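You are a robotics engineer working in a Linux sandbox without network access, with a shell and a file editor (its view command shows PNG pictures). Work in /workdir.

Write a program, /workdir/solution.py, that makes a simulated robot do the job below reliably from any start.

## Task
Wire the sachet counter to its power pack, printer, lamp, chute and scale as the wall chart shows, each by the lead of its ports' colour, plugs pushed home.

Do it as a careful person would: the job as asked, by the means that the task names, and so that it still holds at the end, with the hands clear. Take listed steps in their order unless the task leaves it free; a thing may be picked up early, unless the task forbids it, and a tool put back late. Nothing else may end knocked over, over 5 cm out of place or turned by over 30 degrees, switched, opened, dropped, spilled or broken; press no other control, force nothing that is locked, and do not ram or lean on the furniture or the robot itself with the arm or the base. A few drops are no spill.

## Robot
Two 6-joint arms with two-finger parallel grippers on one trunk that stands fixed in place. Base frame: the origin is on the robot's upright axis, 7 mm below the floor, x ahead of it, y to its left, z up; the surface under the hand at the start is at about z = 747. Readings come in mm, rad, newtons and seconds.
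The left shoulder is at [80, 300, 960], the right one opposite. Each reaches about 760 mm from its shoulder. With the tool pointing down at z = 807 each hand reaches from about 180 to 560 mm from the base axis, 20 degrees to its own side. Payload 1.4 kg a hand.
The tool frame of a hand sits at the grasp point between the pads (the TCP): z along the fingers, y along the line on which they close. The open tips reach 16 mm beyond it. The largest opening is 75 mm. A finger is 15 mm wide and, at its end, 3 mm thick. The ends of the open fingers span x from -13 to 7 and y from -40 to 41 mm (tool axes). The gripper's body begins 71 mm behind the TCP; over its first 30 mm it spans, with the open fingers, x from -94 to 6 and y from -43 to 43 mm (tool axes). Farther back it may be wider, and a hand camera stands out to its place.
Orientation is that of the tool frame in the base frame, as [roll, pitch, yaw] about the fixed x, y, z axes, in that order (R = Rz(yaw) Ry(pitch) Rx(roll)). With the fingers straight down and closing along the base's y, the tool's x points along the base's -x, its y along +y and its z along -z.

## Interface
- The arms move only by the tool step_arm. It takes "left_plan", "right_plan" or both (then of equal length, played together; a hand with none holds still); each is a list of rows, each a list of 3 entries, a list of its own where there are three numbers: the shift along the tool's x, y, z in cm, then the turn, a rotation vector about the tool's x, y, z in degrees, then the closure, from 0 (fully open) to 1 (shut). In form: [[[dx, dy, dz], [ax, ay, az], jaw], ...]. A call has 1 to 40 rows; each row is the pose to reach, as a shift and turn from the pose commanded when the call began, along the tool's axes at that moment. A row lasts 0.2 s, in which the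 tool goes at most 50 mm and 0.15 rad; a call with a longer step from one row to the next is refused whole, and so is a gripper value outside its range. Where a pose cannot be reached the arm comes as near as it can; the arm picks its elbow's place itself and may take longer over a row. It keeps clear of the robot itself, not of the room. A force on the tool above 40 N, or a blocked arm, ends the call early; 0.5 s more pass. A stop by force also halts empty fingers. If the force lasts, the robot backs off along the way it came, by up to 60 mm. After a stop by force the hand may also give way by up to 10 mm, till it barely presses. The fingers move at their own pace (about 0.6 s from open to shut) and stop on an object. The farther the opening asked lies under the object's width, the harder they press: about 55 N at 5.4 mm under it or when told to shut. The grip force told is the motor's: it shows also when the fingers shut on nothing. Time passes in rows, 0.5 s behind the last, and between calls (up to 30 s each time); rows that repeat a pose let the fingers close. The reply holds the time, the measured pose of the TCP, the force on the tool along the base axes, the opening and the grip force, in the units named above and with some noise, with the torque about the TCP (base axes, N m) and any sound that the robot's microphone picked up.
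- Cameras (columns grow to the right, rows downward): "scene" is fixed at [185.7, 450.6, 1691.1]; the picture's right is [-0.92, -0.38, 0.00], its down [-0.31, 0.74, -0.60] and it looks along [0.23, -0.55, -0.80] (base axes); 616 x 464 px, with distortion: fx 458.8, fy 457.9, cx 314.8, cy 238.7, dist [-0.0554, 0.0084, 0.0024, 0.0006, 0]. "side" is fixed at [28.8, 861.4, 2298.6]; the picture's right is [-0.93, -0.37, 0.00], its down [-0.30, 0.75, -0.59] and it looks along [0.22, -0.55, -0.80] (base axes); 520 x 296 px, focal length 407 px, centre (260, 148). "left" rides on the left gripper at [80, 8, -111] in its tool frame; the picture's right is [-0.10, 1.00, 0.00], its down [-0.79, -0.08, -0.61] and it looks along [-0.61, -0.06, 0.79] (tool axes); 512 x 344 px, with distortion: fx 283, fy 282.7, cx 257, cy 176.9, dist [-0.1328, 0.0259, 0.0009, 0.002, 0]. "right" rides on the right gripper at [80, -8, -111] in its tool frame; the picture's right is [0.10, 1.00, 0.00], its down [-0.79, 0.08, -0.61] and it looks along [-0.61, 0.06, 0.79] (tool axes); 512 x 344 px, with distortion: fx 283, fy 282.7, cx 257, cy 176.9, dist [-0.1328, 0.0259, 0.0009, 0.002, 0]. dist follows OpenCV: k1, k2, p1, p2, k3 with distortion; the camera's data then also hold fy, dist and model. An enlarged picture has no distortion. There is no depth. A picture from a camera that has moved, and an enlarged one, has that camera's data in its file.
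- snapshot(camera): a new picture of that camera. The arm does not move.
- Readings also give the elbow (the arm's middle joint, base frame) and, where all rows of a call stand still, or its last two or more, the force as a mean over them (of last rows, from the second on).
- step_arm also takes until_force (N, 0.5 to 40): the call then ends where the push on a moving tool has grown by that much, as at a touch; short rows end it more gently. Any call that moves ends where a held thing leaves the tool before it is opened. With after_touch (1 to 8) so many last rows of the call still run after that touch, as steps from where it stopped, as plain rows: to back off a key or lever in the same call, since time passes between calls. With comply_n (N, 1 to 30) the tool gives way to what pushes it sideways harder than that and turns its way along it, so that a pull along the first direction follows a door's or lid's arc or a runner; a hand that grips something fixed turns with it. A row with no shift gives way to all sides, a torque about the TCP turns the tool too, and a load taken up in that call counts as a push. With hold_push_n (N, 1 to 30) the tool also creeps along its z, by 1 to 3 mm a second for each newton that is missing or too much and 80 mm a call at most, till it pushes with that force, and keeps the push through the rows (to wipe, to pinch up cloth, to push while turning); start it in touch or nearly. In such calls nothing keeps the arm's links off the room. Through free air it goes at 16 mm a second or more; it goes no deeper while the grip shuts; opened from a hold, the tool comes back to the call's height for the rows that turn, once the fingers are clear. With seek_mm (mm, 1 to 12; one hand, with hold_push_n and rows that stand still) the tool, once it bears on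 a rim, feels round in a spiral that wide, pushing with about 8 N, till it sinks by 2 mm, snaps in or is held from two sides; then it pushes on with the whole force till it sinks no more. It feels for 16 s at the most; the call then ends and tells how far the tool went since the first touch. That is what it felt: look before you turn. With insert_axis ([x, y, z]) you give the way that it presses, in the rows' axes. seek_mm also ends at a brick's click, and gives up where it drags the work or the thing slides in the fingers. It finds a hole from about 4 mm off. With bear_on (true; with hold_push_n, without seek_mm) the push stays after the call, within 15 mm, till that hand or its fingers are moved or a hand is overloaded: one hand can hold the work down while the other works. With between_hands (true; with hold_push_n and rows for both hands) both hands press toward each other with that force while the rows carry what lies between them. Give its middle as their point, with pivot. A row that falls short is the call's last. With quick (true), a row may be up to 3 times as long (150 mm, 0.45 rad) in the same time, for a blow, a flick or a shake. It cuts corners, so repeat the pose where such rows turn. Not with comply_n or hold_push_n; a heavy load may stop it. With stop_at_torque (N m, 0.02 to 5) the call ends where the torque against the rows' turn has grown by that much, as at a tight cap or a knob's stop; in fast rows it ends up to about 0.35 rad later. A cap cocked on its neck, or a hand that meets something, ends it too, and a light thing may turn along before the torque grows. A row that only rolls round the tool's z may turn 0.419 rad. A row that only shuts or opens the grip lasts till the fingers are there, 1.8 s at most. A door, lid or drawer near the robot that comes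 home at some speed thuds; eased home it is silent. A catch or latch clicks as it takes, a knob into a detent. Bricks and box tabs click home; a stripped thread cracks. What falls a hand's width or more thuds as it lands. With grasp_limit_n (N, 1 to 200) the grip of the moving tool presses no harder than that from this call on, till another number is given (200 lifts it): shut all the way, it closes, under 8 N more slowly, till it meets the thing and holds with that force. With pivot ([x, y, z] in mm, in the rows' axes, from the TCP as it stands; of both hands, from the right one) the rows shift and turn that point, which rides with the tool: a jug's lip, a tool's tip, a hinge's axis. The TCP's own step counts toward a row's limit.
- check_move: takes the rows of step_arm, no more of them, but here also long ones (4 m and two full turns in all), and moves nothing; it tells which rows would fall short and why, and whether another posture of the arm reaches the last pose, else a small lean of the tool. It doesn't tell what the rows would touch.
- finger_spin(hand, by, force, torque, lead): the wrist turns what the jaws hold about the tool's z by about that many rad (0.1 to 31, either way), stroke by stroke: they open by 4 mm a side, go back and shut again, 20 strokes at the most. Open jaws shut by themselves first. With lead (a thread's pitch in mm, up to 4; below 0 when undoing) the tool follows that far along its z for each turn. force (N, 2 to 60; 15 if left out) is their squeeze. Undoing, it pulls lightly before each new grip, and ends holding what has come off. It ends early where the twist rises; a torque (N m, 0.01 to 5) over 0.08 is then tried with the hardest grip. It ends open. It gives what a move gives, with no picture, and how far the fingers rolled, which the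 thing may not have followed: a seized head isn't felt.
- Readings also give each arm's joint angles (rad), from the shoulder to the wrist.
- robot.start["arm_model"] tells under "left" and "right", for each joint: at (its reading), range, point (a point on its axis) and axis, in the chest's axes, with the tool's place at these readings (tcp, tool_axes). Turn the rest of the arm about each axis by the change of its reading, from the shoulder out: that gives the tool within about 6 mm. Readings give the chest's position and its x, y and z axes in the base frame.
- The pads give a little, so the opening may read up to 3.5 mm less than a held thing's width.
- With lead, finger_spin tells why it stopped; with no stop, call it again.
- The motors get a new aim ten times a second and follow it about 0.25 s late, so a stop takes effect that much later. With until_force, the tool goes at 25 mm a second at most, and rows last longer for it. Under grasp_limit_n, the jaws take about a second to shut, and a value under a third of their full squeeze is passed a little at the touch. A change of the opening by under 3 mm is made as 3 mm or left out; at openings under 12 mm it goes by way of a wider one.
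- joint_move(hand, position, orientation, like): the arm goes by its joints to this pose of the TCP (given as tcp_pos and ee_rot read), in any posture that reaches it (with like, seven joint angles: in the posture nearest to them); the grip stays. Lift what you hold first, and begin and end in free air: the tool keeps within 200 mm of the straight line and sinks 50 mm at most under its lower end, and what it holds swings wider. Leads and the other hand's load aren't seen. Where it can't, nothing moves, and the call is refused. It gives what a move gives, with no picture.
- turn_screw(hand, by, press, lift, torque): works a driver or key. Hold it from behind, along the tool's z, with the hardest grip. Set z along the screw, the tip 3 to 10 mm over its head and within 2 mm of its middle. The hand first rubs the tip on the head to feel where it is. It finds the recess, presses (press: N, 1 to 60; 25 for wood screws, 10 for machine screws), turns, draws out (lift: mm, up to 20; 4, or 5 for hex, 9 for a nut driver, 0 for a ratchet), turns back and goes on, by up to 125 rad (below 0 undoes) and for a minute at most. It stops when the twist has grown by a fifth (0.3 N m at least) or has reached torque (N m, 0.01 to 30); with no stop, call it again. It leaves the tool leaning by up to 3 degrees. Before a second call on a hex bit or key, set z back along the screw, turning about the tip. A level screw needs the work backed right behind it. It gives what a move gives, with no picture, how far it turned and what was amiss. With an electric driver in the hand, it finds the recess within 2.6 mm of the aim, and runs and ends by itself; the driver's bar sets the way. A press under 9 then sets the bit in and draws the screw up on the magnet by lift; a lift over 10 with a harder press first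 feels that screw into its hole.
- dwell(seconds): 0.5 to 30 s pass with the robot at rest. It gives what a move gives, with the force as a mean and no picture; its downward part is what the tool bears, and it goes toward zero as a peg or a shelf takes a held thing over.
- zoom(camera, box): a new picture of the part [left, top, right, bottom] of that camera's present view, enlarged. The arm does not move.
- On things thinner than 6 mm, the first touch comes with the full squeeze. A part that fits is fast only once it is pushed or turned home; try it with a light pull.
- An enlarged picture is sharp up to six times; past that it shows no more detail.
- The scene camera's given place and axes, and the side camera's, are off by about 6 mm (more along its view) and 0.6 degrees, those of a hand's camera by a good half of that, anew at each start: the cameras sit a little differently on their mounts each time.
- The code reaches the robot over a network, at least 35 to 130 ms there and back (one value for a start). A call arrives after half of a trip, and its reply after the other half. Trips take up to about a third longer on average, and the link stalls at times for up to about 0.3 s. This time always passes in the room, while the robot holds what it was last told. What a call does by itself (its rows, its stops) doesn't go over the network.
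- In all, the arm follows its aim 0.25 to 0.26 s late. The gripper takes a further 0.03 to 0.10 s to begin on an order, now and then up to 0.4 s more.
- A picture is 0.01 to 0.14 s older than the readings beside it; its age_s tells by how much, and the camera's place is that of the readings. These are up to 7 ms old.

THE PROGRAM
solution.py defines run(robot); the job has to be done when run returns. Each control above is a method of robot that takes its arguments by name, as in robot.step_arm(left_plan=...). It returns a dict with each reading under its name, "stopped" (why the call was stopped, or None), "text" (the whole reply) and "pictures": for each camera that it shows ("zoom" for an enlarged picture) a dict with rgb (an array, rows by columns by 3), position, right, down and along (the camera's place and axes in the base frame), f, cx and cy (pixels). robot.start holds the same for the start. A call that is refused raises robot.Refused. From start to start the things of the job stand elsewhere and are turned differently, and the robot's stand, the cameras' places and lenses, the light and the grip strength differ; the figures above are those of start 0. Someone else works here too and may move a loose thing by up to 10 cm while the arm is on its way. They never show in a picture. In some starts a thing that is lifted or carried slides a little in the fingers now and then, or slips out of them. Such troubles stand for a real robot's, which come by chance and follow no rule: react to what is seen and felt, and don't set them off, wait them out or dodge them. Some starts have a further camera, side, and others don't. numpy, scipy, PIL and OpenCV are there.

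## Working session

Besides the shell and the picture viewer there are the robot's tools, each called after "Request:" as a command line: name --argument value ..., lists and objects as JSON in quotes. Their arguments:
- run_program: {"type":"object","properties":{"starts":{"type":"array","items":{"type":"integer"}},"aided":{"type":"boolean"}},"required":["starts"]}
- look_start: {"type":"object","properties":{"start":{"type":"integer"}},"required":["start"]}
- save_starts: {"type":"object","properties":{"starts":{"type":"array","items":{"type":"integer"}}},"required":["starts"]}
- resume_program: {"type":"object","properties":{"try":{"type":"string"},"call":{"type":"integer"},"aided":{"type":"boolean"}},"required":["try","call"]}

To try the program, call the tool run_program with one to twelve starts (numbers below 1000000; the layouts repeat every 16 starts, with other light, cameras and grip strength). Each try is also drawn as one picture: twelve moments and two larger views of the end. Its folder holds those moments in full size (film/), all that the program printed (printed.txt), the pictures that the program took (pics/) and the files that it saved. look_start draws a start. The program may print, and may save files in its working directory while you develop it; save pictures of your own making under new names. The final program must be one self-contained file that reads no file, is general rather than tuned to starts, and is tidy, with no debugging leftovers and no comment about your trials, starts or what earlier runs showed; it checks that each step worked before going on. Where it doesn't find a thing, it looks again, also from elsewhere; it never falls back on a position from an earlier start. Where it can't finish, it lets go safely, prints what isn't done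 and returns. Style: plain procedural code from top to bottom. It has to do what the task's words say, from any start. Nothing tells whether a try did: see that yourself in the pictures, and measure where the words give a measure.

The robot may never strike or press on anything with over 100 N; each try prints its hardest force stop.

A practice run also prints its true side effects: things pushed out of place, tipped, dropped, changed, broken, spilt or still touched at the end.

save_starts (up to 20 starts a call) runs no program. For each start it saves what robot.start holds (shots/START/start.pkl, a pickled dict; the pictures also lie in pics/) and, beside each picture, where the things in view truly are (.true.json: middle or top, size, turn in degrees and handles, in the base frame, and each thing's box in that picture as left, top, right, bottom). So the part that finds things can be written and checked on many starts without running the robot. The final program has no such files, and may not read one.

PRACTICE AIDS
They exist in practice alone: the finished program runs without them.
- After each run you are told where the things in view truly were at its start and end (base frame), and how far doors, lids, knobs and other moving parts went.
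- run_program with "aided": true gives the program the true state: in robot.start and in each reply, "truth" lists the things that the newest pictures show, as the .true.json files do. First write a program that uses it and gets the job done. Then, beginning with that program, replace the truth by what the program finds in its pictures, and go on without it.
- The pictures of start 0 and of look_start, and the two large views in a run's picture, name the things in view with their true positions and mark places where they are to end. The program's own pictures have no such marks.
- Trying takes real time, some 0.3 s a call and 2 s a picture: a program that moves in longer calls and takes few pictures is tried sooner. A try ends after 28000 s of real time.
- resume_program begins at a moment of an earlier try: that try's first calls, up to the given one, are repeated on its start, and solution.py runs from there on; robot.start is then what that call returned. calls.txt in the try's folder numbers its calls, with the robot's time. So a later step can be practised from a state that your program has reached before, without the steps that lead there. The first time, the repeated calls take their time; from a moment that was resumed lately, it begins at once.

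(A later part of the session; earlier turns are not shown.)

View /workdir/runs/070_start8011/film.png

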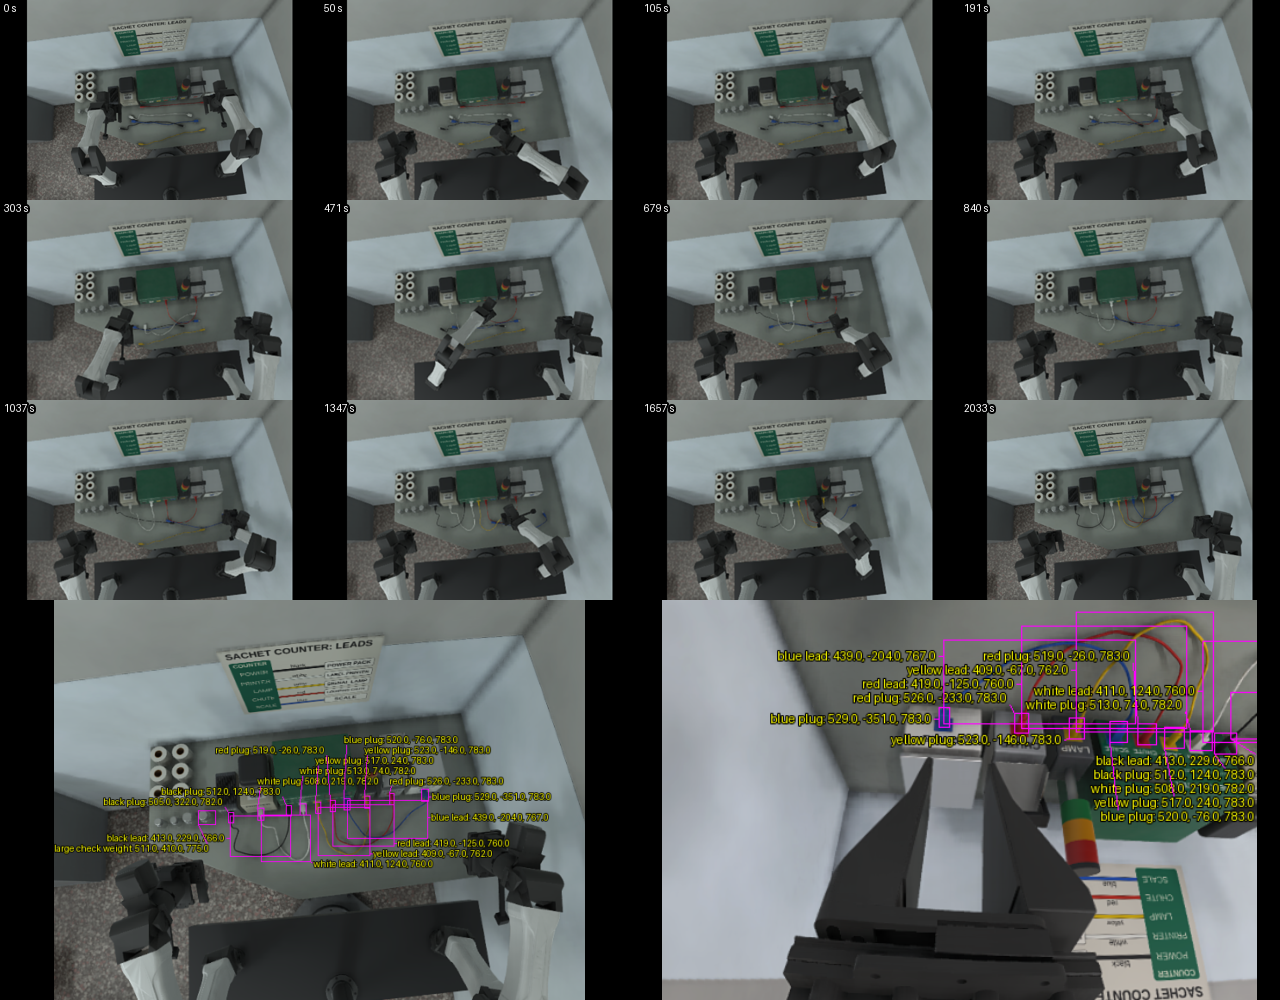

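Request:
run_program --starts '[8012,8013,8014,8015]'

```text
start 8012: the program ran to its end; ended at 1564 s after 1355 calls; force stops 1, the hardest at 40 N; side effects: none; picture: runs/071_start8012/film.png
truly, at the start (base frame, mm): black lead middle [342.0, 70.0, 749.0]; black plug middle [375.0, 283.0, 752.0], turned -9.0 degrees; black plug middle [308.0, -143.0, 752.0], turned 171.0 degrees; white lead middle [406.0, -111.0, 748.0]; white plug middle [390.0, 103.0, 752.0], turned 8.0 degrees; white plug middle [387.0, -325.0, 752.0], turned 171.0 degrees; yellow lead middle [270.0, -100.0, 748.0]; yellow plug middle [269.0, 115.0, 752.0], turned -12.0 degrees; yellow plug middle [293.0, -314.0, 752.0], turned 178.0 degrees; red lead middle [452.0, -95.0, 748.0]; red plug middle [431.0, 116.0, 752.0], turned 27.0 degrees; red plug middle [409.0, -304.0, 752.0], turned 161.0 degrees; blue lead middle [348.0, -20.0, 750.0]; blue plug middle [306.0, 181.0, 752.0], turned 22.0 degrees; blue plug middle [347.0, -230.0, 752.0], turned 174.0 degrees; large check weight middle [461.0, 370.0, 777.0], turned 3.0 degrees
truly, at the end (base frame, mm): black lead middle [358.0, 173.0, 766.0]; black plug middle [456.0, 282.0, 785.0], turned -87.0 degrees; black plug middle [467.0, 84.0, 785.0], turned -87.0 degrees; white lead middle [355.0, 105.0, 764.0]; white plug middle [461.0, 179.0, 785.0], turned -87.0 degrees; white plug middle [469.0, 34.0, 785.0], turned -87.0 degrees; yellow lead middle [368.0, -104.0, 764.0]; yellow plug middle [474.0, -15.0, 785.0], turned -87.0 degrees; yellow plug middle [483.0, -185.0, 785.0], turned -87.0 degrees; red lead middle [379.0, -171.0, 763.0]; red plug middle [477.0, -65.0, 785.0], turned -87.0 degrees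; red plug middle [487.0, -272.0, 785.0], turned -87.0 degrees; blue lead middle [427.0, -251.0, 789.0]; blue plug middle [478.0, -116.0, 785.0], turned -85.0 degrees; blue plug middle [493.0, -390.0, 785.0], turned 93.0 degrees; large check weight middle [461.0, 370.0, 777.0], turned 3.0 degrees
Setback: another lead is in the way of the blue one
Setback: the fingers do not hold the blue lead
Setback: the blue plug is not where it was expected
Setback: the fingers do not hold the blue lead
10 of 10 plugs are home.

start 8013: the program ran to its end; ended at 967 s after 855 calls; force stops 0; side effects: none; picture: runs/071_start8013/film.png
truly, at the start (base frame, mm): black lead middle [317.0, 108.0, 739.0]; black plug middle [268.0, 310.0, 743.0], turned 28.0 degrees; black plug middle [315.0, -105.0, 743.0], turned -177.0 degrees; white lead middle [382.0, 210.0, 739.0]; white plug middle [305.0, 409.0, 743.0], turned 17.0 degrees; white plug middle [402.0, 6.0, 743.0], turned 164.0 degrees; yellow lead middle [272.0, 1.0, 739.0]; yellow plug middle [227.0, 214.0, 743.0], turned 8.0 degrees; yellow plug middle [306.0, -214.0, 743.0], turned -171.0 degrees; red lead middle [439.0, 50.0, 739.0]; red plug middle [418.0, 266.0, 743.0], turned 14.0 degrees; red plug middle [434.0, -168.0, 743.0], turned -179.0 degrees; blue lead middle [343.0, -3.0, 739.0]; blue plug middle [341.0, 211.0, 743.0], turned 2.0 degrees; blue plug middle [413.0, -196.0, 743.0], turned -137.0 degrees; large check weight middle [432.0, 499.0, 769.0], turned 6.0 degrees
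truly, at the end (base frame, mm): black lead middle [339.0, 301.0, 757.0]; black plug middle [432.0, 410.0, 776.0], turned -84.0 degrees; black plug middle [454.0, 213.0, 777.0], turned -84.0 degrees; white lead middle [342.0, 228.0, 755.0]; white plug middle [443.0, 308.0, 776.0], turned -85.0 degrees; white plug middle [459.0, 163.0, 776.0], turned -84.0 degrees; yellow lead middle [366.0, 21.0, 757.0]; yellow plug middle [467.0, 114.0, 777.0], turned -84.0 degrees; yellow plug middle [485.0, -55.0, 777.0], turned -84.0 degrees; red lead middle [379.0, -47.0, 755.0]; red plug middle [472.0, 64.0, 777.0], turned -84.0 degrees; red plug middle [495.0, -141.0, 777.0], turned -84.0 degrees; blue lead middle [401.0, -135.0, 759.0]; blue plug middle [477.0, 14.0, 777.0], turned -84.0 degrees; blue plug middle [507.0, -259.0, 777.0], turned -84.0 degrees; large check weight middle [432.0, 499.0, 769.0], turned 6.0 degrees
10 of 10 plugs are home.

start 8014: the program ran to its end; ended at 1396 s after 1174 calls; force stops 0; side effects: none; picture: runs/071_start8014/film.png
truly, at the start (base frame, mm): black lead middle [405.0, 67.0, 749.0]; black plug middle [353.0, 261.0, 751.0], turned -23.0 degrees; black plug middle [416.0, -135.0, 751.0], turned 157.0 degrees; white lead middle [348.0, -17.0, 747.0]; white plug middle [366.0, 198.0, 751.0], turned -5.0 degrees; white plug middle [334.0, -232.0, 751.0], turned 177.0 degrees; yellow lead middle [308.0, -97.0, 747.0]; yellow plug middle [284.0, 119.0, 751.0], turned 9.0 degrees; yellow plug middle [328.0, -315.0, 751.0], turned -174.0 degrees; red lead middle [440.0, -95.0, 747.0]; red plug middle [479.0, 118.0, 751.0], turned -10.0 degrees; red plug middle [359.0, -293.0, 751.0], turned 145.0 degrees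; blue lead middle [346.0, -70.0, 749.0]; blue plug middle [315.0, 129.0, 752.0], turned 29.0 degrees; blue plug middle [244.0, -235.0, 751.0], turned 117.0 degrees; large check weight middle [530.0, 343.0, 776.0], turned -9.0 degrees
truly, at the end (base frame, mm): black lead middle [387.0, 171.0, 765.0]; black plug middle [507.0, 258.0, 785.0], turned -99.0 degrees; black plug middle [477.0, 62.0, 784.0], turned -98.0 degrees; white lead middle [371.0, 100.0, 762.0]; white plug middle [491.0, 156.0, 784.0], turned -99.0 degrees; white plug middle [469.0, 13.0, 784.0], turned -99.0 degrees; yellow lead middle [342.0, -101.0, 764.0]; yellow plug middle [463.0, -37.0, 784.0], turned -99.0 degrees; yellow plug middle [437.0, -205.0, 785.0], turned -99.0 degrees; red lead middle [337.0, -172.0, 762.0]; red plug middle [456.0, -86.0, 784.0], turned -99.0 degrees; red plug middle [424.0, -291.0, 784.0], turned -99.0 degrees; blue lead middle [335.0, -256.0, 768.0]; blue plug middle [447.0, -135.0, 784.0], turned -99.0 degrees; blue plug middle [405.0, -407.0, 784.0], turned -99.0 degrees; large check weight middle [530.0, 343.0, 776.0], turned -9.0 degrees
Setback: the white plug does not go in
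10 of 10 plugs are home.

start 8015: the program ran to its end; ended at 1121 s after 927 calls; force stops 0; side effects: none; picture: runs/071_start8015/film.png
truly, at the start (base frame, mm): black lead middle [319.0, 50.0, 750.0]; black plug middle [342.0, 263.0, 752.0], turned -2.0 degrees; black plug middle [328.0, -162.0, 752.0], turned -163.0 degrees; white lead middle [405.0, -115.0, 748.0]; white plug middle [366.0, 94.0, 752.0], turned 11.0 degrees; white plug middle [377.0, -320.0, 752.0], turned 157.0 degrees; yellow lead middle [246.0, -88.0, 748.0]; yellow plug middle [282.0, 119.0, 752.0], turned -28.0 degrees; yellow plug middle [303.0, -290.0, 752.0], turned -142.0 degrees; red lead middle [454.0, -89.0, 748.0]; red plug middle [430.0, 127.0, 752.0], turned 6.0 degrees; red plug middle [452.0, -305.0, 752.0], turned 171.0 degrees; blue lead middle [325.0, -53.0, 749.0]; blue plug middle [286.0, 160.0, 754.0], turned 14.0 degrees; blue plug middle [342.0, -270.0, 752.0], turned -179.0 degrees; large check weight middle [464.0, 374.0, 777.0], turned 3.0 degrees
truly, at the end (base frame, mm): black lead middle [360.0, 179.0, 766.0]; black plug middle [459.0, 286.0, 786.0], turned -87.0 degrees; black plug middle [470.0, 88.0, 785.0], turned -87.0 degrees; white lead middle [358.0, 104.0, 764.0]; white plug middle [464.0, 183.0, 785.0], turned -87.0 degrees; white plug middle [472.0, 38.0, 785.0], turned -87.0 degrees; yellow lead middle [371.0, -99.0, 765.0]; yellow plug middle [477.0, -12.0, 785.0], turned -87.0 degrees; yellow plug middle [486.0, -182.0, 786.0], turned -87.0 degrees; red lead middle [381.0, -170.0, 763.0]; red plug middle [480.0, -62.0, 785.0], turned -87.0 degrees; red plug middle [491.0, -269.0, 785.0], turned -87.0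 degrees; blue lead middle [396.0, -254.0, 768.0]; blue plug middle [482.0, -112.0, 785.0], turned -87.0 degrees; blue plug middle [496.0, -386.0, 785.0], turned -88.0 degrees; large check weight middle [464.0, 374.0, 777.0], turned 3.0 degrees
10 of 10 plugs are home.
```

```bash
cd /workdir && cmp solution.py runs/071_start8012/solution.py && cmp solution.py runs/070_start8000/solution.py && echo "same file" && cat runs/07[01]_start80*/printed.txt | sed -E 's/(black|white|yellow|red|blue)/X/' | sort | uniq -c; python3 - <<'E'
import glob,os,cv2,numpy as np
rows=[]
for r in ('071_start8012','071_start8014'):
    fs=sorted(glob.glob(f'runs/{r}/pics/*_zoom.png'),key=lambda f:int(os.path.basename(f).split('_')[0]))[-20:][1::2]
    ims=[cv2.resize(cv2.imread(f)[::-1,::-1],(300,210)) for f in fs]
    rows+=[np.hstack(ims[:5]),np.hstack(ims[5:])]
cv2.imwrite('v/last.png',np.vstack(rows))
E
```

```text
same file
     16 10 of 10 plugs are home.
      4 Setback: another lead is in the way of the X one
      1 Setback: no room to take the X lead
      1 Setback: the X lead does not lie as it seemed to
      1 Setback: the X plug does not go in
      2 Setback: the X plug is not where it was expected
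      2 Setback: the X plug sits askew in the fingers
      6 Setback: the fingers do not hold the X lead
```

View /workdir/v/last.png

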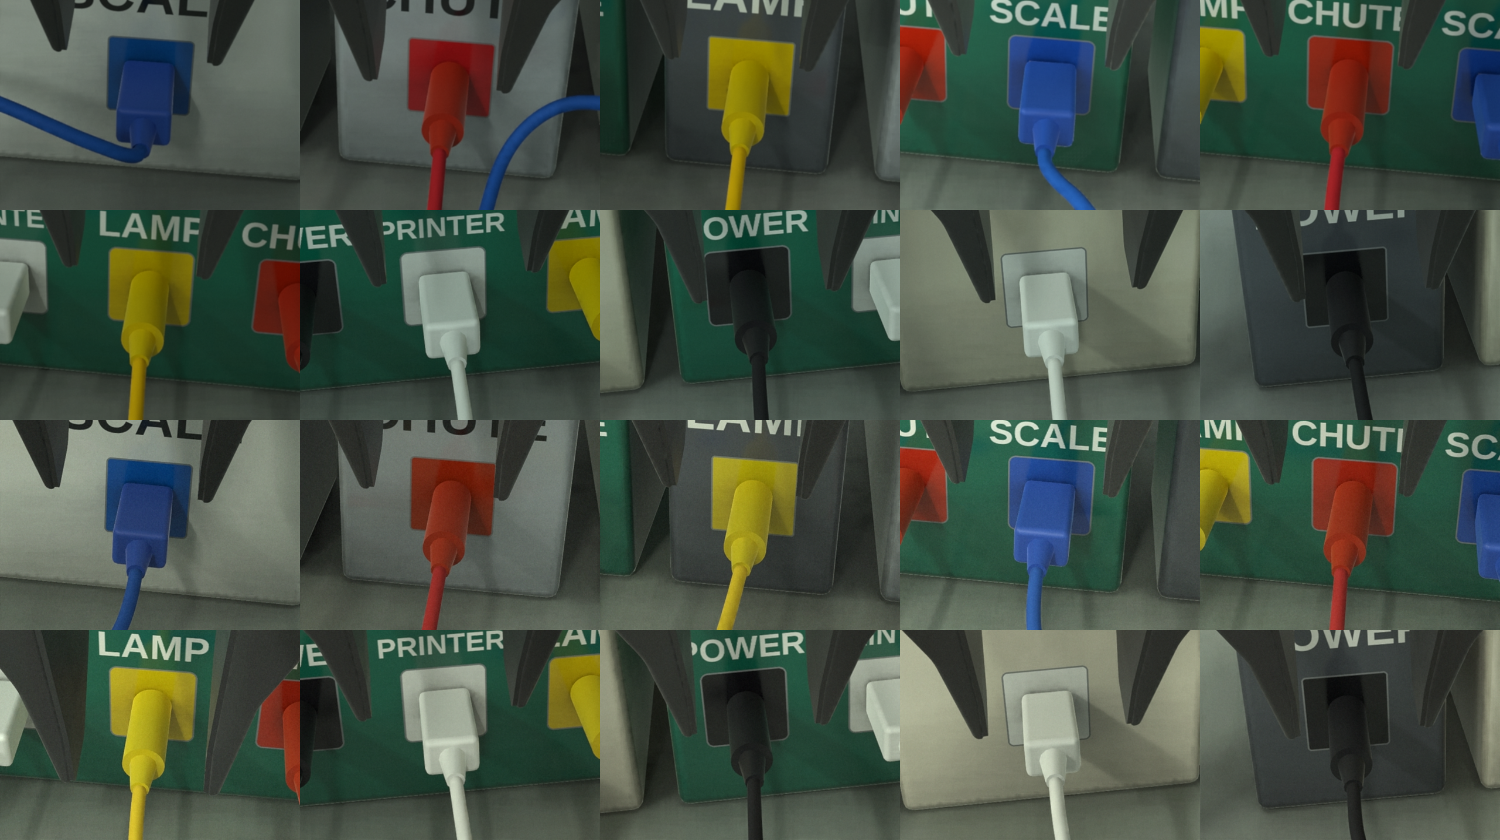

